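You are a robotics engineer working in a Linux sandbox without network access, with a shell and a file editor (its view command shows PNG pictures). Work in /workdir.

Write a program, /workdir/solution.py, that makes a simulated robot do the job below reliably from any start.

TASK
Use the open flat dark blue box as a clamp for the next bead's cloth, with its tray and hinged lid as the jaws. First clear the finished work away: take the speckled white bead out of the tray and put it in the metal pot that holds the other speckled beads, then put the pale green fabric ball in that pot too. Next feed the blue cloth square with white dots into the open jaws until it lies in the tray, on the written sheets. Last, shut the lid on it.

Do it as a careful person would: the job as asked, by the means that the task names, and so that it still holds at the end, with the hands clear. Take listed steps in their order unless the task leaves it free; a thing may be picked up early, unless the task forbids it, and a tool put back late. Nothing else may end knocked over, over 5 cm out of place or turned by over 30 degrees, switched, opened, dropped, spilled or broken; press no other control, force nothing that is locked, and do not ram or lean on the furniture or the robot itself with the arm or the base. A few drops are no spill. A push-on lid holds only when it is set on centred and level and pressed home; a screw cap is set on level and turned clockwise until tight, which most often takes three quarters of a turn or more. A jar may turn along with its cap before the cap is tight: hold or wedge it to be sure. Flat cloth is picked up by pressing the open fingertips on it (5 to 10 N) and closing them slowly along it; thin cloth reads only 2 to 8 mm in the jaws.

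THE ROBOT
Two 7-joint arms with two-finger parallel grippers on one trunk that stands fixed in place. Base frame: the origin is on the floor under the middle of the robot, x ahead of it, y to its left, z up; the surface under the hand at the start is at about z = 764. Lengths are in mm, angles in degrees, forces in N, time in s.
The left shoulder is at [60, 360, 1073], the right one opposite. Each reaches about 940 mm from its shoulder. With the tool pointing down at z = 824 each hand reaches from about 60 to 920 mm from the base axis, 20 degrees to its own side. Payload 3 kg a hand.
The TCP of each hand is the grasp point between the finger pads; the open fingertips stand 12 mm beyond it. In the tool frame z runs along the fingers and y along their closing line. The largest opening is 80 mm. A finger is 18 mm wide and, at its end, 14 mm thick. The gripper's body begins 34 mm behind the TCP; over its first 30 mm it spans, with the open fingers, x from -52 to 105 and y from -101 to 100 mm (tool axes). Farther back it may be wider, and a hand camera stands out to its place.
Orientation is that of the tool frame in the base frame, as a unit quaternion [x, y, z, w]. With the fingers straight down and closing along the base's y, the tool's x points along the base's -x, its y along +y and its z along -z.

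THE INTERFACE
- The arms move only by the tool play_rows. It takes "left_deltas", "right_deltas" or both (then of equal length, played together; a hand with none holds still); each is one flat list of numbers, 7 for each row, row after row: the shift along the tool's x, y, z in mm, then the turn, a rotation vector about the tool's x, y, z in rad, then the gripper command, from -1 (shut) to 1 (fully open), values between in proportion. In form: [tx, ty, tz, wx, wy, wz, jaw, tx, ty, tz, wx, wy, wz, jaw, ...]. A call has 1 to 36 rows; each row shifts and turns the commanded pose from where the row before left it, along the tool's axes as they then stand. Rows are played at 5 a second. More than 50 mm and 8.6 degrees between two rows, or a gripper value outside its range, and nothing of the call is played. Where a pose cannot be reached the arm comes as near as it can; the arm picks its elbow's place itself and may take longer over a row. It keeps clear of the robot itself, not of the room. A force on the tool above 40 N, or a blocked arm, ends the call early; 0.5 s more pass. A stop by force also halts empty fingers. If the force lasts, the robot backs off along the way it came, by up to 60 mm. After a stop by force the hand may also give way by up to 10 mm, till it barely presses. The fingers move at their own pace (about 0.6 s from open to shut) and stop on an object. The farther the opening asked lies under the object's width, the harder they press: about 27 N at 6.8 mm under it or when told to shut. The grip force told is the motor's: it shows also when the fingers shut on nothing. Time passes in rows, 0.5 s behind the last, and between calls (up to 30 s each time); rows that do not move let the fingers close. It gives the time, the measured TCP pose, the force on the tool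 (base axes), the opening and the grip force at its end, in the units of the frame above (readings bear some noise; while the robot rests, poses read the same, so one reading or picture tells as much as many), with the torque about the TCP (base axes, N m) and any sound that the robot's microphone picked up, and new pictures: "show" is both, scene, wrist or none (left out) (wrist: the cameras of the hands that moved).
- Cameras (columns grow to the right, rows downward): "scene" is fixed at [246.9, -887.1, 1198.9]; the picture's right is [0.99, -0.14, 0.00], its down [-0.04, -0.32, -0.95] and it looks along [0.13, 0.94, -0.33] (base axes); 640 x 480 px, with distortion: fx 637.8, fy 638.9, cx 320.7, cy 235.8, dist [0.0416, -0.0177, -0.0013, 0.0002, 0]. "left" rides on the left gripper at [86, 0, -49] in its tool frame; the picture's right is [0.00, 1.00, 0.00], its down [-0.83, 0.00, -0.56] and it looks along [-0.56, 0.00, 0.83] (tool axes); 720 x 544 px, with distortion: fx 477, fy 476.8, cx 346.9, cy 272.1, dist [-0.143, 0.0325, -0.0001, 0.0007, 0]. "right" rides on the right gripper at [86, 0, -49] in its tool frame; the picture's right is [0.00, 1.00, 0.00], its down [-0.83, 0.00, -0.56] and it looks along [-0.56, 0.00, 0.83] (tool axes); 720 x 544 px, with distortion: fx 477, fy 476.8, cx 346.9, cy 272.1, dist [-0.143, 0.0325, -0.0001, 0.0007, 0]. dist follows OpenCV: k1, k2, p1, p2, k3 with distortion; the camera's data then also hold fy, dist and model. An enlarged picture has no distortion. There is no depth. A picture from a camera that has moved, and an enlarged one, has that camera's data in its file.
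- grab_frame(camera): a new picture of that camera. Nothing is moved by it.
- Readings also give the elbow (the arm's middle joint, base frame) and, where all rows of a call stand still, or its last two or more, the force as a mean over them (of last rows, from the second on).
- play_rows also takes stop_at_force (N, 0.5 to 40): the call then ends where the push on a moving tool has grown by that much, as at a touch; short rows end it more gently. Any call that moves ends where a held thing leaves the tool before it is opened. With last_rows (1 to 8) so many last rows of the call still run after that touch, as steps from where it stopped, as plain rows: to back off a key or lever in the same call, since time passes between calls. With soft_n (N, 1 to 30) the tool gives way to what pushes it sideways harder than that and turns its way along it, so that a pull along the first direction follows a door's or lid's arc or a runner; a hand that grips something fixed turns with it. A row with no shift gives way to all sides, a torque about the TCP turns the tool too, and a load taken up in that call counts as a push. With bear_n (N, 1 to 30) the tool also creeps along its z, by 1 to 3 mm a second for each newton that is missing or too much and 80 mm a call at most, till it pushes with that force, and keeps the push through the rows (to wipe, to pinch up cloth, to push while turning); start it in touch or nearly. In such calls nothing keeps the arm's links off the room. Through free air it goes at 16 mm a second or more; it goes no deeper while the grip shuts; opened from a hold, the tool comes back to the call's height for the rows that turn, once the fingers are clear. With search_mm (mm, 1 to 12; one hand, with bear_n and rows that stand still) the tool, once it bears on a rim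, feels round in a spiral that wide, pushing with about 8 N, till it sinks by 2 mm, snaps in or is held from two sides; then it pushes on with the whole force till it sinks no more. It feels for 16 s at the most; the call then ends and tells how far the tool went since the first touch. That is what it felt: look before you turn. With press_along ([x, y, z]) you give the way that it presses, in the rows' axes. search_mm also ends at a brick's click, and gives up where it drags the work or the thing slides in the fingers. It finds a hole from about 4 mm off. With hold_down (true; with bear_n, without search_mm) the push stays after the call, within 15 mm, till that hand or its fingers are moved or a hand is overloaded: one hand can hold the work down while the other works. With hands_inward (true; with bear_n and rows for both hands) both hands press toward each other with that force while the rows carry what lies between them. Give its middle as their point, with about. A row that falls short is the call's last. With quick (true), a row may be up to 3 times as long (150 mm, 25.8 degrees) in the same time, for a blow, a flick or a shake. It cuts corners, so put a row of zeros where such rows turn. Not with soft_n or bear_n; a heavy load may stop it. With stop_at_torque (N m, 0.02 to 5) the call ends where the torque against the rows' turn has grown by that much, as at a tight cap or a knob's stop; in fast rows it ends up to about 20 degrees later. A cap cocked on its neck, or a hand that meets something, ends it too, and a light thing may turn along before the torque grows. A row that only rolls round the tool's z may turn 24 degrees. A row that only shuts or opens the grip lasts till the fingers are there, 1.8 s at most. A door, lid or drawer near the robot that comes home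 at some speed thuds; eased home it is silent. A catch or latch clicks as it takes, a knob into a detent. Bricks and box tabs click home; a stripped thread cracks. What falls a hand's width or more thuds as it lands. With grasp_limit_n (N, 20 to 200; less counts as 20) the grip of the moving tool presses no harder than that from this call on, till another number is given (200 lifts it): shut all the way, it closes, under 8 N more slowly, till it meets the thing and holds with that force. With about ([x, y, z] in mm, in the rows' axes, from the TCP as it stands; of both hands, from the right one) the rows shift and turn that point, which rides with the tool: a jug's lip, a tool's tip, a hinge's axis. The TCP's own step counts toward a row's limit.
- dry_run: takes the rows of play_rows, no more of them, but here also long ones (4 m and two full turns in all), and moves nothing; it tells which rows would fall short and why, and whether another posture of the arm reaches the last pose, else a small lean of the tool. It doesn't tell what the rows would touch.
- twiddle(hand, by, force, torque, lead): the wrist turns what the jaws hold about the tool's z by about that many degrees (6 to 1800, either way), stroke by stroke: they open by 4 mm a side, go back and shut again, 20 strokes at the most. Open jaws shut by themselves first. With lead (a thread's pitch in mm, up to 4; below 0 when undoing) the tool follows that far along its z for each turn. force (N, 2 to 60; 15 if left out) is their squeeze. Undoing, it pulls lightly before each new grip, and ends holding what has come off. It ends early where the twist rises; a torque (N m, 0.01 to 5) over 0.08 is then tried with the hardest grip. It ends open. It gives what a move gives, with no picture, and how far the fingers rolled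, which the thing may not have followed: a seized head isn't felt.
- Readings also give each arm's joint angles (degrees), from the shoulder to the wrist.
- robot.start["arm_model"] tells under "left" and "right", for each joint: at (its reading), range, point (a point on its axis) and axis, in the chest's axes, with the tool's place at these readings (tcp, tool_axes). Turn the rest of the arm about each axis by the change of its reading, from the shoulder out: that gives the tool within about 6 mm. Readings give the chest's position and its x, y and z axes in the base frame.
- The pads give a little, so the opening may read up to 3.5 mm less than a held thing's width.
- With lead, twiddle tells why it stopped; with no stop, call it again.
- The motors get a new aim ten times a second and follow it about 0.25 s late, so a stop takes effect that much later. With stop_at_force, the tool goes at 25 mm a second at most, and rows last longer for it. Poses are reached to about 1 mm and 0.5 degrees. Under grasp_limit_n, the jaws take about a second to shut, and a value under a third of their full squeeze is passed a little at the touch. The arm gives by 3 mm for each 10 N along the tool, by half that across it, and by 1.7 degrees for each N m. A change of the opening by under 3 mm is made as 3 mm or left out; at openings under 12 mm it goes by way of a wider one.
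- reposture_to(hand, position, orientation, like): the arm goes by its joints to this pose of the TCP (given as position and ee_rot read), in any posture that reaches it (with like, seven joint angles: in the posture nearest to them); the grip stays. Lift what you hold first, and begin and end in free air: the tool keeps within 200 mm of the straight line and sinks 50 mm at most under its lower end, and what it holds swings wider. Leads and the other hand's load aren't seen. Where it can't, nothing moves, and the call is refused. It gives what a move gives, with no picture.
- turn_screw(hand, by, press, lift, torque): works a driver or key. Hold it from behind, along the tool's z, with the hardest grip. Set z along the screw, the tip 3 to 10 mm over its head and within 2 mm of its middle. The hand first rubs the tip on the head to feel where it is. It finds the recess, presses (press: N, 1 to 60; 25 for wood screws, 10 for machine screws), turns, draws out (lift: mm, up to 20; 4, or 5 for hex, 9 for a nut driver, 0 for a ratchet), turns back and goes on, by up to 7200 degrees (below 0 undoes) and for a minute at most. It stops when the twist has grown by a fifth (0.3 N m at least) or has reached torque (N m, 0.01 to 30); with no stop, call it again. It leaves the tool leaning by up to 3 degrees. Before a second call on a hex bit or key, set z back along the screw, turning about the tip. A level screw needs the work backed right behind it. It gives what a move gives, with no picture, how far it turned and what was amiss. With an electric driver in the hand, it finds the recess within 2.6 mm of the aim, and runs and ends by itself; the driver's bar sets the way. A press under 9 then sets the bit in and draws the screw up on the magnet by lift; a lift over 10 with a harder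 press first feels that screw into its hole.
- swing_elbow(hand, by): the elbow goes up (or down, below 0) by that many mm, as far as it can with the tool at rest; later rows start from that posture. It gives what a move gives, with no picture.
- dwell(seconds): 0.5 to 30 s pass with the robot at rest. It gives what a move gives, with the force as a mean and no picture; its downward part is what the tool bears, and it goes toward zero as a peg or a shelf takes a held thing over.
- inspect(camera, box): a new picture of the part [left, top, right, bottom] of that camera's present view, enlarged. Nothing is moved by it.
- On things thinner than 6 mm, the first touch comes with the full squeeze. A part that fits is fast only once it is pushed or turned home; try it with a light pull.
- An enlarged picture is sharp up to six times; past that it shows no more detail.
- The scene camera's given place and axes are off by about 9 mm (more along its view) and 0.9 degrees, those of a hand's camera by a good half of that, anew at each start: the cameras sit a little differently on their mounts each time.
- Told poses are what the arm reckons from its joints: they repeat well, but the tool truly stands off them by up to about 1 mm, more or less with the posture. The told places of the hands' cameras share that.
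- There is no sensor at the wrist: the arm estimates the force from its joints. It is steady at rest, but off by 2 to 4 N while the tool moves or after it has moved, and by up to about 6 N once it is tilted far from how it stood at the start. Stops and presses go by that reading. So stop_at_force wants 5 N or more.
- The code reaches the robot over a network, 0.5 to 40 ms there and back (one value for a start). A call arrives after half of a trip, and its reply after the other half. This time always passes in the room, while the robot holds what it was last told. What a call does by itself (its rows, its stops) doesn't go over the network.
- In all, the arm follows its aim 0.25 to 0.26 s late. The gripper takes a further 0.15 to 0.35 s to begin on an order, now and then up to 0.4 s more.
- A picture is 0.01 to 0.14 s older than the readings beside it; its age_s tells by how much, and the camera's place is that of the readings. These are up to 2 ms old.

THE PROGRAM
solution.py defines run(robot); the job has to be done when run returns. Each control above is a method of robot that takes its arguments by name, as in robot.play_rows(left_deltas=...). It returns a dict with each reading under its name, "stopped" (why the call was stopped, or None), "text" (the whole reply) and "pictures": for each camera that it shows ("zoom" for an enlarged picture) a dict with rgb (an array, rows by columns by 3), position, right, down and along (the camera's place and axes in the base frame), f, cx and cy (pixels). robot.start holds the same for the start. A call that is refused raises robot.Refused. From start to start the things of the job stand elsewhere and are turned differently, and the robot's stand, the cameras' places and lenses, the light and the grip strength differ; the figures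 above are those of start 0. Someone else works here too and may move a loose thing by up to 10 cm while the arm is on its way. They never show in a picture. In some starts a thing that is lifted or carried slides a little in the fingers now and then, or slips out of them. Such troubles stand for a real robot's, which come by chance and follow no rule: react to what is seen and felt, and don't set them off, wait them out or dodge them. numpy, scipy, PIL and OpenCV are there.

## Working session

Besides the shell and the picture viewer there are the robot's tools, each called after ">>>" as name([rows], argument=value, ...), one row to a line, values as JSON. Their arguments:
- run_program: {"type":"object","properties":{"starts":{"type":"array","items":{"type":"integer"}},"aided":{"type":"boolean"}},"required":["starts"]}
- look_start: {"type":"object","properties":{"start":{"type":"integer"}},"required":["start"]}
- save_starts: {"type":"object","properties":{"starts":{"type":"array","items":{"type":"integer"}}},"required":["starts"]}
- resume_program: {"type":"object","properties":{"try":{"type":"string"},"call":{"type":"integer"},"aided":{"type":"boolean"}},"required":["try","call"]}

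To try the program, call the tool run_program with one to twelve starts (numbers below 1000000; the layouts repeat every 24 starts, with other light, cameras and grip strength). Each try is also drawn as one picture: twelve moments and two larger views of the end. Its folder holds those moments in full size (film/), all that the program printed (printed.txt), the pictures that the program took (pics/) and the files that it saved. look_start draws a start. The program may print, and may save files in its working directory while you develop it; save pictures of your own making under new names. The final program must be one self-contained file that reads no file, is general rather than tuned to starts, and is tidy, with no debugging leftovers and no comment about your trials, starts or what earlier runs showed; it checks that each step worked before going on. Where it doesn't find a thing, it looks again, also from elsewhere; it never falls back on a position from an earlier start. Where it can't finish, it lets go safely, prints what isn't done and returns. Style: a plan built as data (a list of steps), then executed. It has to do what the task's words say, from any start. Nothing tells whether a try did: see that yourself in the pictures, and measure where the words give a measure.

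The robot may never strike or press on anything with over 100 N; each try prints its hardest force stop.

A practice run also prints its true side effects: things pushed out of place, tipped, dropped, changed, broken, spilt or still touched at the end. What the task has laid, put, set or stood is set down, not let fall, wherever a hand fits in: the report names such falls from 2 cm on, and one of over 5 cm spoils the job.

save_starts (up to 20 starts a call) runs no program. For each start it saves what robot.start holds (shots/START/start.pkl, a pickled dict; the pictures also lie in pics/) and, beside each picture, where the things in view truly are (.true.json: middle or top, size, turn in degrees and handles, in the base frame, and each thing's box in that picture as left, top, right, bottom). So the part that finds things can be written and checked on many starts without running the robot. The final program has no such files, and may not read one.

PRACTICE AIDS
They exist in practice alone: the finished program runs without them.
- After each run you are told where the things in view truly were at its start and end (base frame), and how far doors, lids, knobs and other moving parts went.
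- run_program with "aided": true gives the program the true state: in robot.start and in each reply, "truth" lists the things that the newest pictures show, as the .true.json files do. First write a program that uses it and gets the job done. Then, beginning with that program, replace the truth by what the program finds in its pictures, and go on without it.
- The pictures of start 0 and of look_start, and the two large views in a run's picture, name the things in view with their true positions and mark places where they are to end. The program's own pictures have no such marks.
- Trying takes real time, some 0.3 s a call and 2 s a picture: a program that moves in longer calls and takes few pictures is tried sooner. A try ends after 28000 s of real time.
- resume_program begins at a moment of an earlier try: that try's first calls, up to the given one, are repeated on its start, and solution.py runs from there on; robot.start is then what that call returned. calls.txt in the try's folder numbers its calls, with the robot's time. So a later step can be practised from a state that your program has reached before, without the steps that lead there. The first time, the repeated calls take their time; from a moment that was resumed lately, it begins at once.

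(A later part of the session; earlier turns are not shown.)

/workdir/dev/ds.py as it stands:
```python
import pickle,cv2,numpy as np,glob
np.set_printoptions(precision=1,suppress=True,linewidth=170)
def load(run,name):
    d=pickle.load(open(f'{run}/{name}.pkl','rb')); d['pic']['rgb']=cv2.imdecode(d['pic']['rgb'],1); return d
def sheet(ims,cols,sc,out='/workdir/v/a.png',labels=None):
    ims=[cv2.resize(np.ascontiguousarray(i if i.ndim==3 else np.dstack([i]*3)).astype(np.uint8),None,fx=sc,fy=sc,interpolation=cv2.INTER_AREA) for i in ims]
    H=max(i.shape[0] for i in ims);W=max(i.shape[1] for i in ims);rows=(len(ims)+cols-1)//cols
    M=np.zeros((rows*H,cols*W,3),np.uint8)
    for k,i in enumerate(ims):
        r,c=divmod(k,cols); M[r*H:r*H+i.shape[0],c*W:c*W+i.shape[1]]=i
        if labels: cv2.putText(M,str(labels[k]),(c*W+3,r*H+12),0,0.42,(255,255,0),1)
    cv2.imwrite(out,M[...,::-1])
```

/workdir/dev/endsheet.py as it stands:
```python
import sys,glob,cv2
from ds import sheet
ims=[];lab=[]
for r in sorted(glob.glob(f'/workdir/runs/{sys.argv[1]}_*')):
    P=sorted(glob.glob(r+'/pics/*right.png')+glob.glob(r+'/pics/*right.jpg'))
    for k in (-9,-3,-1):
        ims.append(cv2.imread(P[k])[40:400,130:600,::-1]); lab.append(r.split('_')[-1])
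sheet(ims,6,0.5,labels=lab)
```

View /workdir/v/a.png

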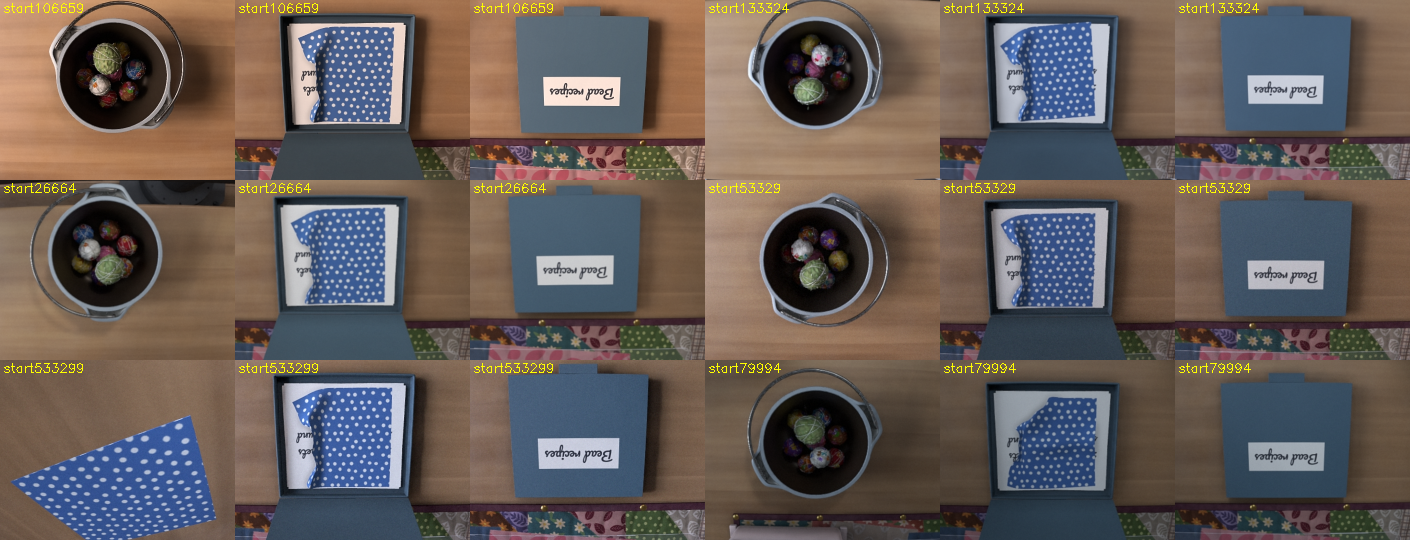

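>>> run_program(starts=[159989,239984,266649,293314,319979,373309])

```text
start 159989: the program ran to its end; ended at 135 s after 79 calls; force stops 0; side effects: none; picture: runs/039_start159989/film.png
truly, at the start (base frame, mm): finished fabric bead middle [388.0, 91.0, 777.0], turned -91.0 degrees; pot of finished beads middle [374.0, -109.0, 790.0], turned 177.0 degrees; fabric ball middle [655.0, -20.0, 781.0], turned -90.0 degrees; patchwork square middle [370.0, 340.0, 760.0], its own corners [[311.0, 391.0, 760.0], [319.0, 281.0, 760.0], [429.0, 289.0, 760.0], [421.0, 399.0, 760.0]], 100% lying open; flat box for recipe sheets middle [410.0, 120.0, 766.0], turned -90.0 degrees; lid of the recipe box middle [502.0, 120.0, 837.0], turned to 110.0 degrees (shut 0.0, open 110.0); bail of the small aluminium pot middle [775.0, -206.0, 828.0], turned to -0.0 degrees (shut 0.0, open 165.0); small aluminium pot middle [771.0, -155.0, 796.0], turned -85.0 degrees; threaded needle middle [654.0, -28.0, 787.0], turned 83.0 degrees; thread cone middle [775.0, -157.0, 787.0], turned -135.0 degrees; leather thimble middle [666.0, -75.0, 772.0], turned -82.0 degrees; fabric scrap middle [681.0, -119.0, 766.0], its own corners [[677.0, -118.0, 766.0], [677.0, -122.0, 766.0], [686.0, -120.0, 766.0], [682.0, -115.0, 766.0]], 100% lying open; fabric scrap middle [680.0, -126.0, 766.0], its own corners [[677.0, -121.0, 766.0], [675.0, -131.0, 766.0], [682.0, -134.0, 766.0], [685.0, -120.0, 767.0]], 100% lying open; fabric scrap middle [685.0, -131.0, 766.0], its own corners [[683.0, -127.0, 767.0], [681.0, -135.0, 766.0], [687.0, -136.0, 766.0], [689.0, -127.0, 766.0]], 100% lying open; fabric scrap middle [688.0, -114.0, 766.0], its own corners [[685.0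, -110.0, 766.0], [685.0, -119.0, 766.0], [690.0, -118.0, 766.0], [692.0, -109.0, 766.0]], 100% lying open; fabric scrap middle [695.0, -124.0, 766.0], its own corners [[686.0, -119.0, 767.0], [684.0, -128.0, 766.0], [703.0, -129.0, 766.0], [709.0, -120.0, 766.0]], 100% lying open
truly, at the end (base frame, mm): finished fabric bead middle [360.0, -127.0, 787.0], turned -49.0 degrees; pot of finished beads middle [372.0, -113.0, 790.0], turned 177.0 degrees; fabric ball middle [386.0, -106.0, 802.0], turned -148.0 degrees; patchwork square middle [408.0, 119.0, 766.0], its own corners [[350.0, 166.0, 765.0], [372.0, 61.0, 765.0], [455.0, 75.0, 765.0], [459.0, 174.0, 765.0]], 89% lying open; flat box for recipe sheets middle [409.0, 120.0, 766.0], turned -90.0 degrees; lid of the recipe box middle [408.0, 120.0, 773.0], turned to -0.0 degrees (shut 0.0, open 110.0); recipe sheet middle [409.0, 120.0, 764.0], its own corners [[350.0, 183.0, 764.0], [353.0, 53.0, 764.0], [468.0, 56.0, 764.0], [465.0, 186.0, 764.0]], 100% lying open; recipe sheet middle [409.0, 120.0, 764.0], its own corners [[352.0, 186.0, 764.0], [351.0, 56.0, 764.0], [466.0, 55.0, 764.0], [467.0, 185.0, 764.0]], 100% lying open; finished fabric bead middle [378.0, -84.0, 777.0], turned 77.0 degrees; finished fabric bead middle [400.0, -104.0, 777.0], turned 77.0 degrees; bail of the pot of finished beads middle [321.0, -111.0, 822.0], turned to -0.0 degrees (shut 0.0, open 165.0); finished fabric bead middle [351.0, -93.0, 777.0], turned 77.0 degrees; finished fabric bead middle [375.0, -109.0, 777.0], turned 75.0 degrees; frosted craft mat middle [685.0, 50.0, 765.0], turned -90.0 degrees; stray fabric scrap middle [634.0, -59.0, 766.0], its own corners [[628.0, -45.0, 766.0], [627.0, -67.0, 766.0],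 [639.0, -68.0, 766.0], [640.0, -57.0, 766.0]], 100% lying open; stray fabric scrap middle [710.0, 26.0, 766.0], its own corners [[699.0, 31.0, 766.0], [696.0, 25.0, 766.0], [728.0, 20.0, 766.0], [717.0, 29.0, 766.0]], 100% lying open
truly, parts that move: lid of the recipe box turns from 0 (shut) to 110 (open) degrees: 110 at the start, -0 to 110 on the way, -0 at the end; bail of the small aluminium pot turns from 0 (shut) to 165 (open) degrees: -0 at the start, -0 to -0 on the way, -0 at the end; bail of the pot of finished beads turns from 0 (shut) to 165 (open) degrees: -0 at the start, -0 to -0 on the way, -0 at the end; sewing box lid turns from 0 (shut) to 93 (open) degrees: -0 at the start, -0 to -0 on the way, -0 at the end; craft scale tare button slides from 0 (shut) to 2 (open) mm: -0 at the start, -0 to -0 on the way, -0 at the end
The job is done.

start 239984: the program ran to its end; ended at 138 s after 78 calls; force stops 0; side effects: none; picture: runs/039_start239984/film.png
truly, at the start (base frame, mm): finished fabric bead middle [388.0, 41.0, 777.0], turned -91.0 degrees; pot of finished beads middle [335.0, -367.0, 790.0], turned -29.0 degrees; fabric ball middle [655.0, -70.0, 781.0], turned -90.0 degrees; patchwork square middle [370.0, 290.0, 760.0], its own corners [[311.0, 341.0, 760.0], [319.0, 231.0, 760.0], [429.0, 239.0, 760.0], [421.0, 349.0, 760.0]], 100% lying open; flat box for recipe sheets middle [410.0, 70.0, 766.0], turned -90.0 degrees; lid of the recipe box middle [502.0, 70.0, 837.0], turned to 110.0 degrees (shut 0.0, open 110.0); sewing box lid middle [641.0, -381.0, 813.0], turned to -0.0 degrees (shut 0.0, open 93.0); bail of the small aluminium pot middle [775.0, -256.0, 828.0], turned to -0.0 degrees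 (shut 0.0, open 165.0); fabric scrap middle [685.0, -181.0, 766.0], its own corners [[683.0, -177.0, 767.0], [681.0, -185.0, 766.0], [687.0, -186.0, 766.0], [689.0, -177.0, 766.0]], 100% lying open; fabric scrap middle [680.0, -176.0, 766.0], its own corners [[677.0, -171.0, 766.0], [675.0, -181.0, 766.0], [682.0, -184.0, 766.0], [685.0, -170.0, 767.0]], 100% lying open; fabric scrap middle [681.0, -169.0, 766.0], its own corners [[677.0, -168.0, 766.0], [677.0, -172.0, 766.0], [686.0, -170.0, 766.0], [682.0, -165.0, 766.0]], 100% lying open; fabric scrap middle [698.0, -186.0, 766.0], its own corners [[692.0, -181.0, 766.0], [699.0, -190.0, 766.0], [702.0, -191.0, 766.0], [700.0, -183.0, 766.0]], 100% lying open; small aluminium pot middle [771.0, -205.0, 796.0], turned -85.0 degrees; fabric scrap middle [699.0, -181.0, 766.0], its own corners [[694.0, -178.0, 766.0], [694.0, -185.0, 766.0], [704.0, -185.0, 766.0], [705.0, -177.0, 766.0]], 100% lying open; fabric scrap middle [695.0, -174.0, 766.0], its own corners [[686.0, -169.0, 767.0], [684.0, -178.0, 766.0], [703.0, -179.0, 766.0], [709.0, -170.0, 766.0]], 100% lying open; sewing box middle [642.0, -381.0, 785.0], turned -91.0 degrees
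truly, at the end (base frame, mm): fabric ball middle [348.0, -377.0, 801.0], turned -152.0 degrees; flat box for recipe sheets middle [410.0, 70.0, 766.0], turned -90.0 degrees; lid of the recipe box middle [409.0, 70.0, 773.0], turned to -0.0 degrees (shut 0.0, open 110.0); frosted craft mat middle [684.0, 0.0, 765.0], turned -90.0 degrees; stray fabric scrap middle [634.0, -109.0, 766.0], its own corners [[628.0, -95.0, 766.0], [627.0, -117.0, 766.0], [639.0, -118.0, 766.0], [640.0, -107.0, 766.0]], 100% lying open; stray fabric scrap middle [710.0, -24.0, 766.0], its own corners [[699.0, -19.0, 766.0], [696.0, -25.0, 766.0], [728.0, -30.0, 766.0], [717.0, -21.0, 766.0]], 100% lying open; leather thimble middle [666.0, -125.0, 772.0], turned -82.0 degrees; long darning needle middle [762.0, 149.0, 817.0], turned 56.0 degrees; thread spool middle [757.0, 19.0, 791.0], turned 134.0 degrees; stray fabric scrap middle [733.0, -91.0, 766.0], its own corners [[727.0, -90.0, 766.0], [732.0, -96.0, 766.0], [739.0, -93.0, 767.0], [735.0, -83.0, 766.0]], 100% lying open; pincushion middle [775.0, 168.0, 788.0], turned -90.0 degrees; fabric scrap middle [702.0, -137.0, 766.0], its own corners [[698.0, -130.0, 766.0], [698.0, -142.0, 766.0], [708.0, -140.0, 766.0], [708.0, -140.0, 766.0]], 100% lying open; stray fabric scrap middle [748.0, -70.0, 766.0], its own corners [[739.0, -65.0, 766.0], [739.0, -65.0, 766.0], [756.0, -81.0, 766.0], [749.0, -62.0, 766.0]], 100% lying open; fabric scrap middle [707.0, -136.0, 766.0], its own corners [[703.0, -133.0, 766.0], [706.0, -140.0, 766.0], [712.0, -139.0, 767.0], [709.0, -134.0, 766.0]], 100% lying open; stray fabric scrap middle [740.0, -88.0, 766.0], its own corners [[735.0, -84.0, 766.0], [737.0, -94.0, 766.0], [745.0, -92.0, 766.0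], [742.0, -82.0, 766.0]], 100% lying open; fabric scrap middle [712.0, -135.0, 766.0], its own corners [[712.0, -130.0, 766.0], [708.0, -136.0, 766.0], [713.0, -142.0, 766.0], [716.0, -130.0, 766.0]], 100% lying open
truly, parts that move: lid of the recipe box turns from 0 (shut) to 110 (open) degrees: 110 at the start, -0 to 110 on the way, -0 at the end; sewing box lid turns from 0 (shut) to 93 (open) degrees: -0 at the start, -0 to -0 on the way, -0 at the end; bail of the small aluminium pot turns from 0 (shut) to 165 (open) degrees: -0 at the start, -0 to -0 on the way, -0 at the end; bail of the pot of finished beads turns from 0 (shut) to 165 (open) degrees: -0 at the start, -0 to -0 on the way, -0 at the end; second drawer of the notions chest slides from 0 (shut) to 140 (open) mm: 0 at the start, 0 to 0 on the way, 0 at the end; third drawer of the notions chest slides from 0 (shut) to 140 (open) mm: 0 at the start, 0 to 0 on the way, 0 at the end; top drawer of the notions chest slides from 0 (shut) to 140 (open) mm: 0 at the start, 0 to 0 on the way, 0 at the end; bottom drawer of the notions chest slides from 0 (shut) to 140 (open) mm: 0 at the start, 0 to 0 on the way, 0 at the end
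The job is done.

start 266649: the program ran to its end; ended at 143 s after 78 calls; force stops 0; side effects: none; picture: runs/039_start266649/film.png
truly, at the start (base frame, mm): finished fabric bead middle [388.0, 141.0, 777.0], turned -91.0 degrees; pot of finished beads middle [386.0, -252.0, 790.0], turned 33.0 degrees; fabric ball middle [655.0, 30.0, 781.0], turned -90.0 degrees; patchwork square middle [370.0, 390.0, 760.0], its own corners [[311.0, 441.0, 760.0], [319.0, 331.0, 760.0], [429.0, 339.0, 760.0], [421.0, 449.0, 760.0]], 100% lying open; flat box for recipe sheets middle [410.0, 170.0, 766.0], turned -90.0 degrees; lid of the recipe box middle [502.0, 170.0, 837.0], turned to 110.0 degrees (shut 0.0, open 110.0); bail of the small aluminium pot middle [775.0, -156.0, 828.0], turned to -0.0 degrees (shut 0.0, open 165.0); leather thimble middle [666.0, -25.0, 772.0], turned -82.0 degrees; small aluminium pot middle [771.0, -105.0, 796.0], turned -85.0 degrees; fabric scrap middle [681.0, -69.0, 766.0], its own corners [[677.0, -68.0, 766.0], [677.0, -72.0, 766.0], [686.0, -70.0, 766.0], [682.0, -65.0, 766.0]], 100% lying open; fabric scrap middle [680.0, -76.0, 766.0], its own corners [[677.0, -71.0, 766.0], [675.0, -81.0, 766.0], [682.0, -84.0, 766.0], [685.0, -70.0, 767.0]], 100% lying open; fabric scrap middle [685.0, -81.0, 766.0], its own corners [[683.0, -77.0, 767.0], [681.0, -85.0, 766.0], [687.0, -86.0, 766.0], [689.0, -77.0, 766.0]], 100% lying open; fabric scrap middle [688.0, -64.0, 766.0], its own corners [[685.0, -60.0, 766.0], [685.0, -69.0, 766.0], [690.0, -68.0, 766.0], [692.0, -59.0, 766.0]], 100% lying open; stray fabric scrap middle [634.0, -9.0, 766.0], its own corners [[628.0, 5.0, 766.0], [627.0, -17.0, 766.0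], [639.0, -18.0, 766.0], [640.0, -7.0, 766.0]], 100% lying open; fabric scrap middle [695.0, -74.0, 766.0], its own corners [[686.0, -69.0, 767.0], [684.0, -78.0, 766.0], [703.0, -79.0, 766.0], [709.0, -70.0, 766.0]], 100% lying open; fabric scrap middle [698.0, -58.0, 766.0], its own corners [[693.0, -57.0, 766.0], [693.0, -63.0, 766.0], [703.0, -62.0, 766.0], [702.0, -52.0, 766.0]], 100% lying open
truly, at the end (base frame, mm): finished fabric bead middle [364.0, -259.0, 793.0], turned 147.0 degrees; pot of finished beads middle [385.0, -252.0, 790.0], turned 33.0 degrees; fabric ball middle [395.0, -256.0, 800.0], turned -158.0 degrees; patchwork square middle [409.0, 168.0, 766.0], its own corners [[352.0, 219.0, 765.0], [368.0, 112.0, 765.0], [456.0, 119.0, 765.0], [462.0, 222.0, 765.0]], 96% lying open; flat box for recipe sheets middle [409.0, 170.0, 766.0], turned -89.0 degrees; lid of the recipe box middle [407.0, 170.0, 773.0], turned to -0.0 degrees (shut 0.0, open 110.0); recipe sheet middle [409.0, 169.0, 764.0], its own corners [[350.0, 233.0, 764.0], [353.0, 103.0, 764.0], [468.0, 106.0, 764.0], [465.0, 236.0, 764.0]], 100% lying open; recipe sheet middle [409.0, 170.0, 764.0], its own corners [[352.0, 235.0, 764.0], [351.0, 105.0, 764.0], [466.0, 105.0, 764.0], [467.0, 235.0, 764.0]], 100% lying open; frosted craft mat middle [685.0, 100.0, 765.0], turned -90.0 degrees; stray fabric scrap middle [634.0, -9.0, 766.0], its own corners [[628.0, 5.0, 766.0], [627.0, -17.0, 766.0], [639.0, -18.0, 766.0], [640.0, -7.0, 766.0]], 100% lying open; stray fabric scrap middle [710.0, 76.0, 766.0], its own corners [[699.0, 81.0, 766.0], [696.0, 75.0, 766.0], [728.0, 70.0, 766.0], [717.0, 79.0, 766.0]], 100% lying open; leather thimble middle [666.0, -25.0, 772.0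], turned -82.0 degrees; thread spool middle [757.0, 119.0, 791.0], turned 134.0 degrees; stray fabric scrap middle [733.0, 9.0, 766.0], its own corners [[727.0, 10.0, 766.0], [732.0, 4.0, 766.0], [739.0, 7.0, 767.0], [735.0, 17.0, 766.0]], 100% lying open; fabric scrap middle [702.0, -37.0, 766.0], its own corners [[698.0, -30.0, 766.0], [698.0, -42.0, 766.0], [708.0, -40.0, 766.0], [708.0, -40.0, 766.0]], 100% lying open; pincushion middle [775.0, 268.0, 788.0], turned -90.0 degrees
truly, parts that move: lid of the recipe box turns from 0 (shut) to 110 (open) degrees: 110 at the start, -0 to 110 on the way, -0 at the end; bail of the small aluminium pot turns from 0 (shut) to 165 (open) degrees: -0 at the start, -0 to -0 on the way, -0 at the end; bail of the pot of finished beads turns from 0 (shut) to 165 (open) degrees: -0 at the start, -0 to -0 on the way, -0 at the end; sewing box lid turns from 0 (shut) to 93 (open) degrees: -0 at the start, -0 to -0 on the way, -0 at the end; second drawer of the notions chest slides from 0 (shut) to 140 (open) mm: 0 at the start, 0 to 0 on the way, 0 at the end; top drawer of the notions chest slides from 0 (shut) to 140 (open) mm: 0 at the start, 0 to 0 on the way, 0 at the end; bottom drawer of the notions chest slides from 0 (shut) to 140 (open) mm: 0 at the start, 0 to 0 on the way, 0 at the end; craft scale tare button slides from 0 (shut) to 2 (open) mm: -0 at the start, -0 to -0 on the way, -0 at the end
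The job is done.

start 293314: the program ran to its end; ended at 138 s after 78 calls; force stops 0; side effects: none; picture: runs/039_start293314/film.png
truly, at the start (base frame, mm): finished fabric bead middle [388.0, 91.0, 777.0], turned -91.0 degrees; pot of finished beads middle [377.0, -335.0, 790.0], turned -174.0 degrees; fabric ball middle [655.0, -20.0, 781.0], turned -90.0 degrees; patchwork square middle [370.0, 340.0, 760.0], its own corners [[311.0, 391.0, 760.0], [319.0, 281.0, 760.0], [429.0, 289.0, 760.0], [421.0, 399.0, 760.0]], 100% lying open; flat box for recipe sheets middle [410.0, 120.0, 766.0], turned -90.0 degrees; lid of the recipe box middle [502.0, 120.0, 837.0], turned to 110.0 degrees (shut 0.0, open 110.0); bail of the small aluminium pot middle [775.0, -206.0, 828.0], turned to -0.0 degrees (shut 0.0, open 165.0); leather thimble middle [666.0, -75.0, 772.0], turned -82.0 degrees; stray fabric scrap middle [634.0, -59.0, 766.0], its own corners [[628.0, -45.0, 766.0], [627.0, -67.0, 766.0], [639.0, -68.0, 766.0], [640.0, -57.0, 766.0]], 100% lying open; fabric scrap middle [680.0, -126.0, 766.0], its own corners [[677.0, -121.0, 766.0], [675.0, -131.0, 766.0], [682.0, -134.0, 766.0], [685.0, -120.0, 767.0]], 100% lying open; fabric scrap middle [681.0, -119.0, 766.0], its own corners [[677.0, -118.0, 766.0], [677.0, -122.0, 766.0], [686.0, -120.0, 766.0], [682.0, -115.0, 766.0]], 100% lying open; fabric scrap middle [685.0, -131.0, 766.0], its own corners [[683.0, -127.0, 767.0], [681.0, -135.0, 766.0], [687.0, -136.0, 766.0], [689.0, -127.0, 766.0]], 100% lying open; fabric scrap middle [688.0, -114.0, 766.0], its own corners [[685.0, -110.0, 766.0], [685.0, -119.0, 766.0], [690.0, -118.0, 766.0], [692.0, -109.0, 766.0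]], 100% lying open; fabric scrap middle [695.0, -124.0, 766.0], its own corners [[686.0, -119.0, 767.0], [684.0, -128.0, 766.0], [703.0, -129.0, 766.0], [709.0, -120.0, 766.0]], 100% lying open; fabric scrap middle [698.0, -136.0, 766.0], its own corners [[692.0, -131.0, 766.0], [699.0, -140.0, 766.0], [702.0, -141.0, 766.0], [700.0, -133.0, 766.0]], 100% lying open; fabric scrap middle [699.0, -131.0, 766.0], its own corners [[694.0, -128.0, 766.0], [694.0, -135.0, 766.0], [704.0, -135.0, 766.0], [705.0, -127.0, 766.0]], 100% lying open
truly, at the end (base frame, mm): pot of finished beads middle [377.0, -335.0, 790.0], turned -174.0 degrees; fabric ball middle [391.0, -331.0, 801.0], turned -173.0 degrees; flat box for recipe sheets middle [410.0, 120.0, 766.0], turned -90.0 degrees; lid of the recipe box middle [409.0, 120.0, 773.0], turned to -0.0 degrees (shut 0.0, open 110.0); recipe sheet middle [410.0, 119.0, 764.0], its own corners [[351.0, 183.0, 764.0], [354.0, 53.0, 764.0], [469.0, 55.0, 764.0], [466.0, 185.0, 764.0]], 100% lying open; recipe sheet middle [410.0, 120.0, 764.0], its own corners [[354.0, 186.0, 764.0], [351.0, 56.0, 764.0], [466.0, 54.0, 764.0], [469.0, 184.0, 764.0]], 100% lying open; frosted craft mat middle [685.0, 50.0, 765.0], turned -90.0 degrees; stray fabric scrap middle [634.0, -59.0, 766.0], its own corners [[628.0, -45.0, 766.0], [627.0, -67.0, 766.0], [639.0, -68.0, 766.0], [640.0, -57.0, 766.0]], 100% lying open; stray fabric scrap middle [710.0, 26.0, 766.0], its own corners [[699.0, 31.0, 766.0], [696.0, 25.0, 766.0], [728.0, 20.0, 766.0], [717.0, 29.0, 766.0]], 100% lying open; leather thimble middle [666.0, -75.0, 772.0], turned -82.0 degrees; long darning needle middle [762.0, 199.0, 817.0], turned 56.0 degrees; thread spool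 middle [757.0, 69.0, 791.0], turned 134.0 degrees; glass-headed pin middle [781.0, 198.0, 809.0], turned 107.0 degrees; stray fabric scrap middle [733.0, -41.0, 766.0], its own corners [[727.0, -40.0, 766.0], [732.0, -46.0, 766.0], [739.0, -43.0, 767.0], [735.0, -33.0, 766.0]], 100% lying open; pincushion middle [775.0, 218.0, 788.0], turned -90.0 degrees; stray fabric scrap middle [748.0, -20.0, 766.0], its own corners [[739.0, -15.0, 766.0], [739.0, -15.0, 766.0], [756.0, -31.0, 766.0], [749.0, -12.0, 766.0]], 100% lying open
truly, parts that move: lid of the recipe box turns from 0 (shut) to 110 (open) degrees: 110 at the start, -0 to 110 on the way, -0 at the end; bail of the small aluminium pot turns from 0 (shut) to 165 (open) degrees: -0 at the start, -0 to -0 on the way, -0 at the end; bail of the pot of finished beads turns from 0 (shut) to 165 (open) degrees: -0 at the start, -0 to -0 on the way, -0 at the end; sewing box lid turns from 0 (shut) to 93 (open) degrees: -0 at the start, -0 to -0 on the way, -0 at the end; top drawer of the notions chest slides from 0 (shut) to 140 (open) mm: 0 at the start, 0 to 0 on the way, 0 at the end; second drawer of the notions chest slides from 0 (shut) to 140 (open) mm: 0 at the start, 0 to 0 on the way, 0 at the end; third drawer of the notions chest slides from 0 (shut) to 140 (open) mm: 0 at the start, 0 to 0 on the way, 0 at the end; bottom drawer of the notions chest slides from 0 (shut) to 140 (open) mm: 0 at the start, 0 to 0 on the way, 0 at the end
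The job is done.

start 319979: the program ran to its end; ended at 136 s after 78 calls; force stops 0; side effects: none; picture: runs/039_start319979/film.png
truly, at the start (base frame, mm): finished fabric bead middle [388.0, 91.0, 777.0], turned -91.0 degrees; pot of finished beads middle [361.0, -165.0, 790.0], turned -56.0 degrees; fabric ball middle [655.0, -20.0, 781.0], turned -90.0 degrees; patchwork square middle [370.0, 340.0, 760.0], its own corners [[311.0, 391.0, 760.0], [319.0, 281.0, 760.0], [429.0, 289.0, 760.0], [421.0, 399.0, 760.0]], 100% lying open; flat box for recipe sheets middle [410.0, 120.0, 766.0], turned -90.0 degrees; lid of the recipe box middle [502.0, 120.0, 837.0], turned to 110.0 degrees (shut 0.0, open 110.0); bail of the small aluminium pot middle [775.0, -206.0, 828.0], turned to -0.0 degrees (shut 0.0, open 165.0); small aluminium pot middle [771.0, -155.0, 796.0], turned -85.0 degrees; threaded needle middle [654.0, -28.0, 787.0], turned 83.0 degrees; thread cone middle [775.0, -157.0, 787.0], turned -135.0 degrees; leather thimble middle [666.0, -75.0, 772.0], turned -82.0 degrees; fabric scrap middle [680.0, -126.0, 766.0], its own corners [[677.0, -121.0, 766.0], [675.0, -131.0, 766.0], [682.0, -134.0, 766.0], [685.0, -120.0, 767.0]], 100% lying open; fabric scrap middle [685.0, -131.0, 766.0], its own corners [[683.0, -127.0, 767.0], [681.0, -135.0, 766.0], [687.0, -136.0, 766.0], [689.0, -127.0, 766.0]], 100% lying open; fabric scrap middle [681.0, -119.0, 766.0], its own corners [[677.0, -118.0, 766.0], [677.0, -122.0, 766.0], [686.0, -120.0, 766.0], [682.0, -115.0, 766.0]], 100% lying open; fabric scrap middle [695.0, -124.0, 766.0], its own corners [[686.0, -119.0, 767.0], [684.0, -128.0, 766.0], [703.0, -129.0,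 766.0], [709.0, -120.0, 766.0]], 100% lying open; fabric scrap middle [688.0, -114.0, 766.0], its own corners [[685.0, -110.0, 766.0], [685.0, -119.0, 766.0], [690.0, -118.0, 766.0], [692.0, -109.0, 766.0]], 100% lying open
truly, at the end (base frame, mm): finished fabric bead middle [381.0, -167.0, 791.0], turned -121.0 degrees; pot of finished beads middle [361.0, -165.0, 790.0], turned -56.0 degrees; fabric ball middle [343.0, -168.0, 798.0], turned -83.0 degrees; patchwork square middle [411.0, 119.0, 766.0], its own corners [[354.0, 168.0, 765.0], [374.0, 62.0, 765.0], [457.0, 72.0, 765.0], [464.0, 172.0, 765.0]], 89% lying open; flat box for recipe sheets middle [410.0, 120.0, 766.0], turned -90.0 degrees; lid of the recipe box middle [409.0, 120.0, 773.0], turned to -0.0 degrees (shut 0.0, open 110.0); recipe sheet middle [410.0, 119.0, 764.0], its own corners [[351.0, 182.0, 764.0], [354.0, 52.0, 764.0], [469.0, 55.0, 764.0], [466.0, 185.0, 764.0]], 100% lying open; recipe sheet middle [410.0, 119.0, 764.0], its own corners [[353.0, 185.0, 764.0], [352.0, 55.0, 764.0], [467.0, 54.0, 764.0], [468.0, 184.0, 764.0]], 100% lying open; frosted craft mat middle [685.0, 50.0, 765.0], turned -90.0 degrees; stray fabric scrap middle [634.0, -59.0, 766.0], its own corners [[628.0, -45.0, 766.0], [627.0, -67.0, 766.0], [639.0, -68.0, 766.0], [640.0, -57.0, 766.0]], 100% lying open; finished fabric bead middle [364.0, -137.0, 777.0], turned -156.0 degrees; finished fabric bead middle [392.0, -150.0, 777.0], turned -142.0 degrees; stray fabric scrap middle [710.0, 26.0, 766.0], its own corners [[699.0, 31.0, 766.0], [696.0, 25.0, 766.0], [728.0, 20.0, 766.0], [717.0, 29.0, 766.0]], 100% lying open; finished fabric bead middle [338.0, -148.0, 777.0], turned -156.0 degrees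; leather thimble middle [666.0, -75.0, 772.0], turned -82.0 degrees; finished fabric bead middle [360.0, -165.0, 777.0], turned -156.0 degrees
truly, parts that move: lid of the recipe box turns from 0 (shut) to 110 (open) degrees: 110 at the start, -0 to 110 on the way, -0 at the end; bail of the small aluminium pot turns from 0 (shut) to 165 (open) degrees: -0 at the start, -0 to -0 on the way, -0 at the end; bail of the pot of finished beads turns from 0 (shut) to 165 (open) degrees: -0 at the start, -0 to -0 on the way, -0 at the end; sewing box lid turns from 0 (shut) to 93 (open) degrees: -0 at the start, -0 to -0 on the way, -0 at the end; craft scale tare button slides from 0 (shut) to 2 (open) mm: -0 at the start, -0 to -0 on the way, -0 at the end
The job is done.

start 373309: the program ran to its end; ended at 136 s after 79 calls; force stops 0; side effects: none; picture: runs/039_start373309/film.png
truly, at the start (base frame, mm): finished fabric bead middle [437.0, -59.0, 777.0], turned -91.0 degrees; pot of finished beads middle [329.0, -422.0, 790.0], turned -147.0 degrees; fabric ball middle [705.0, -170.0, 781.0], turned -90.0 degrees; patchwork square middle [420.0, 190.0, 760.0], its own corners [[361.0, 241.0, 760.0], [369.0, 131.0, 760.0], [479.0, 139.0, 760.0], [471.0, 249.0, 760.0]], 100% lying open; flat box for recipe sheets middle [460.0, -30.0, 766.0], turned -90.0 degrees; lid of the recipe box middle [552.0, -30.0, 837.0], turned to 110.0 degrees (shut 0.0, open 110.0); recipe sheet middle [460.0, -30.0, 764.0], its own corners [[401.0, 34.0, 764.0], [404.0, -96.0, 764.0], [519.0, -94.0, 764.0], [516.0, 36.0, 764.0]], 100% lying open; recipe sheet middle [460.0, -30.0, 764.0], its own corners [[404.0, 36.0, 764.0], [401.0, -94.0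, 764.0], [516.0, -96.0, 764.0], [519.0, 34.0, 764.0]], 100% lying open; finished fabric bead middle [346.0, -399.0, 777.0], turned 113.0 degrees; finished fabric bead middle [357.0, -425.0, 777.0], turned 113.0 degrees; stray fabric scrap middle [684.0, -209.0, 766.0], its own corners [[678.0, -195.0, 766.0], [677.0, -217.0, 766.0], [689.0, -218.0, 766.0], [690.0, -207.0, 766.0]], 100% lying open; finished fabric bead middle [318.0, -396.0, 777.0], turned 113.0 degrees; finished fabric bead middle [329.0, -422.0, 777.0], turned 113.0 degrees; bail of the pot of finished beads middle [287.0, -450.0, 822.0], turned to -0.0 degrees (shut 0.0, open 165.0); sewing box lid middle [691.0, -481.0, 813.0], turned to -0.0 degrees (shut 0.0, open 93.0); leather thimble middle [716.0, -225.0, 772.0], turned -82.0 degrees
truly, at the end (base frame, mm): finished fabric bead middle [311.0, -410.0, 792.0], turned -162.0 degrees; pot of finished beads middle [329.0, -422.0, 790.0], turned -147.0 degrees; fabric ball middle [342.0, -426.0, 796.0], turned -166.0 degrees; patchwork square middle [458.0, -31.0, 766.0], its own corners [[396.0, 12.0, 765.0], [430.0, -89.0, 765.0], [514.0, -69.0, 765.0], [504.0, 27.0, 765.0]], 89% lying open; flat box for recipe sheets middle [460.0, -30.0, 766.0], turned -90.0 degrees; lid of the recipe box middle [459.0, -30.0, 773.0], turned to -0.0 degrees (shut 0.0, open 110.0); recipe sheet middle [460.0, -30.0, 764.0], its own corners [[401.0, 34.0, 764.0], [404.0, -96.0, 764.0], [519.0, -94.0, 764.0], [516.0, 36.0, 764.0]], 100% lying open; recipe sheet middle [460.0, -30.0, 764.0], its own corners [[404.0, 36.0, 764.0], [402.0, -94.0, 764.0], [517.0, -96.0, 764.0], [519.0, 34.0, 764.0]], 100% lying open; frosted craft mat middle [734.0, -100.0,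 765.0], turned -90.0 degrees; stray fabric scrap middle [684.0, -209.0, 766.0], its own corners [[678.0, -195.0, 766.0], [677.0, -217.0, 766.0], [689.0, -218.0, 766.0], [690.0, -207.0, 766.0]], 100% lying open; stray fabric scrap middle [760.0, -124.0, 766.0], its own corners [[749.0, -119.0, 766.0], [746.0, -125.0, 766.0], [778.0, -130.0, 766.0], [767.0, -121.0, 766.0]], 100% lying open; leather thimble middle [716.0, -225.0, 772.0], turned -82.0 degrees; long darning needle middle [812.0, 49.0, 817.0], turned 56.0 degrees; thread spool middle [807.0, -81.0, 791.0], turned 134.0 degrees; glass-headed pin middle [831.0, 48.0, 809.0], turned 107.0 degrees; stray fabric scrap middle [783.0, -191.0, 766.0], its own corners [[777.0, -190.0, 766.0], [782.0, -196.0, 766.0], [788.0, -193.0, 767.0], [785.0, -183.0, 766.0]], 100% lying open
truly, parts that move: lid of the recipe box turns from 0 (shut) to 110 (open) degrees: 110 at the start, -0 to 110 on the way, -0 at the end; bail of the pot of finished beads turns from 0 (shut) to 165 (open) degrees: -0 at the start, -0 to -0 on the way, -0 at the end; sewing box lid turns from 0 (shut) to 93 (open) degrees: -0 at the start, -0 to -0 on the way, -0 at the end; craft scale tare button slides from 0 (shut) to 2 (open) mm: -0 at the start, -0 to -0 on the way, -0 at the end
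The job is done.
```

```bash
cd /workdir/dev && python endsheet.py 039; cd ..; cmp solution.py runs/039_start373309/solution.py && echo same; grep -nE 'open\(|pickle|truth|import os|\.save|imwrite' solution.py; grep -n 'print(' solution.py; cat runs/03[89]_*/printed.txt | sort | uniq -c
```

```text
same
954:                print(f"{step.words}: {trouble}")
959:            print(f"{step.words}: {trouble}")
967:            print("Not done:", "; ".join(left.words for left in PLAN[number:]))
969:    print("The job is done.")
     12 The job is done.
```

View /workdir/v/a.png

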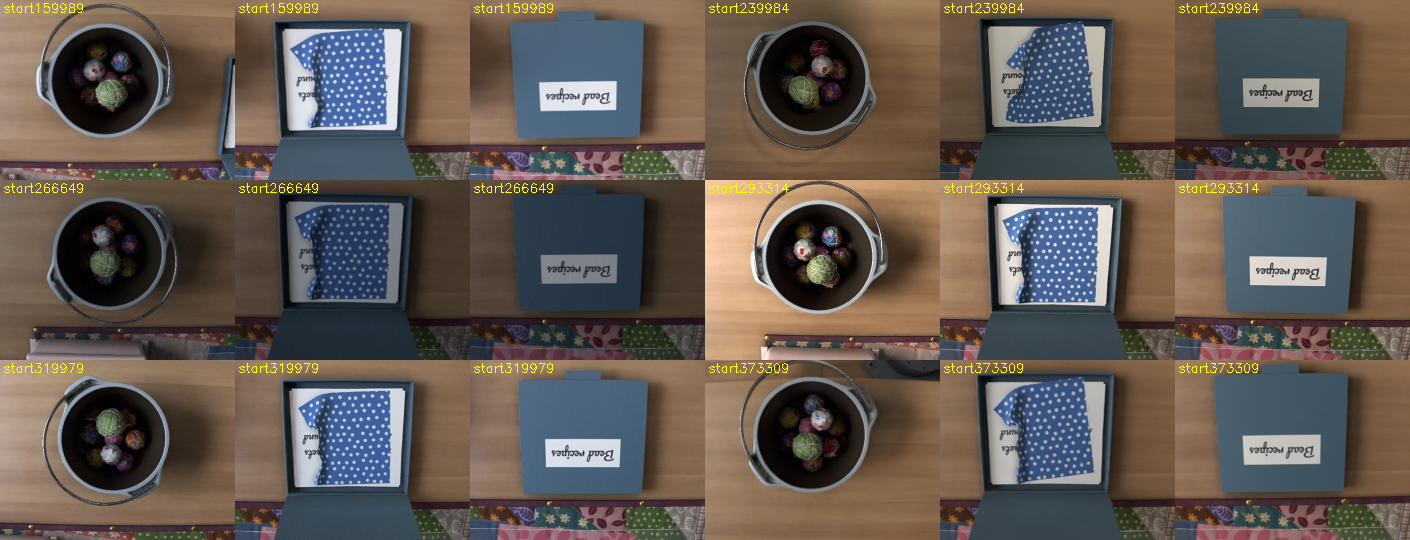

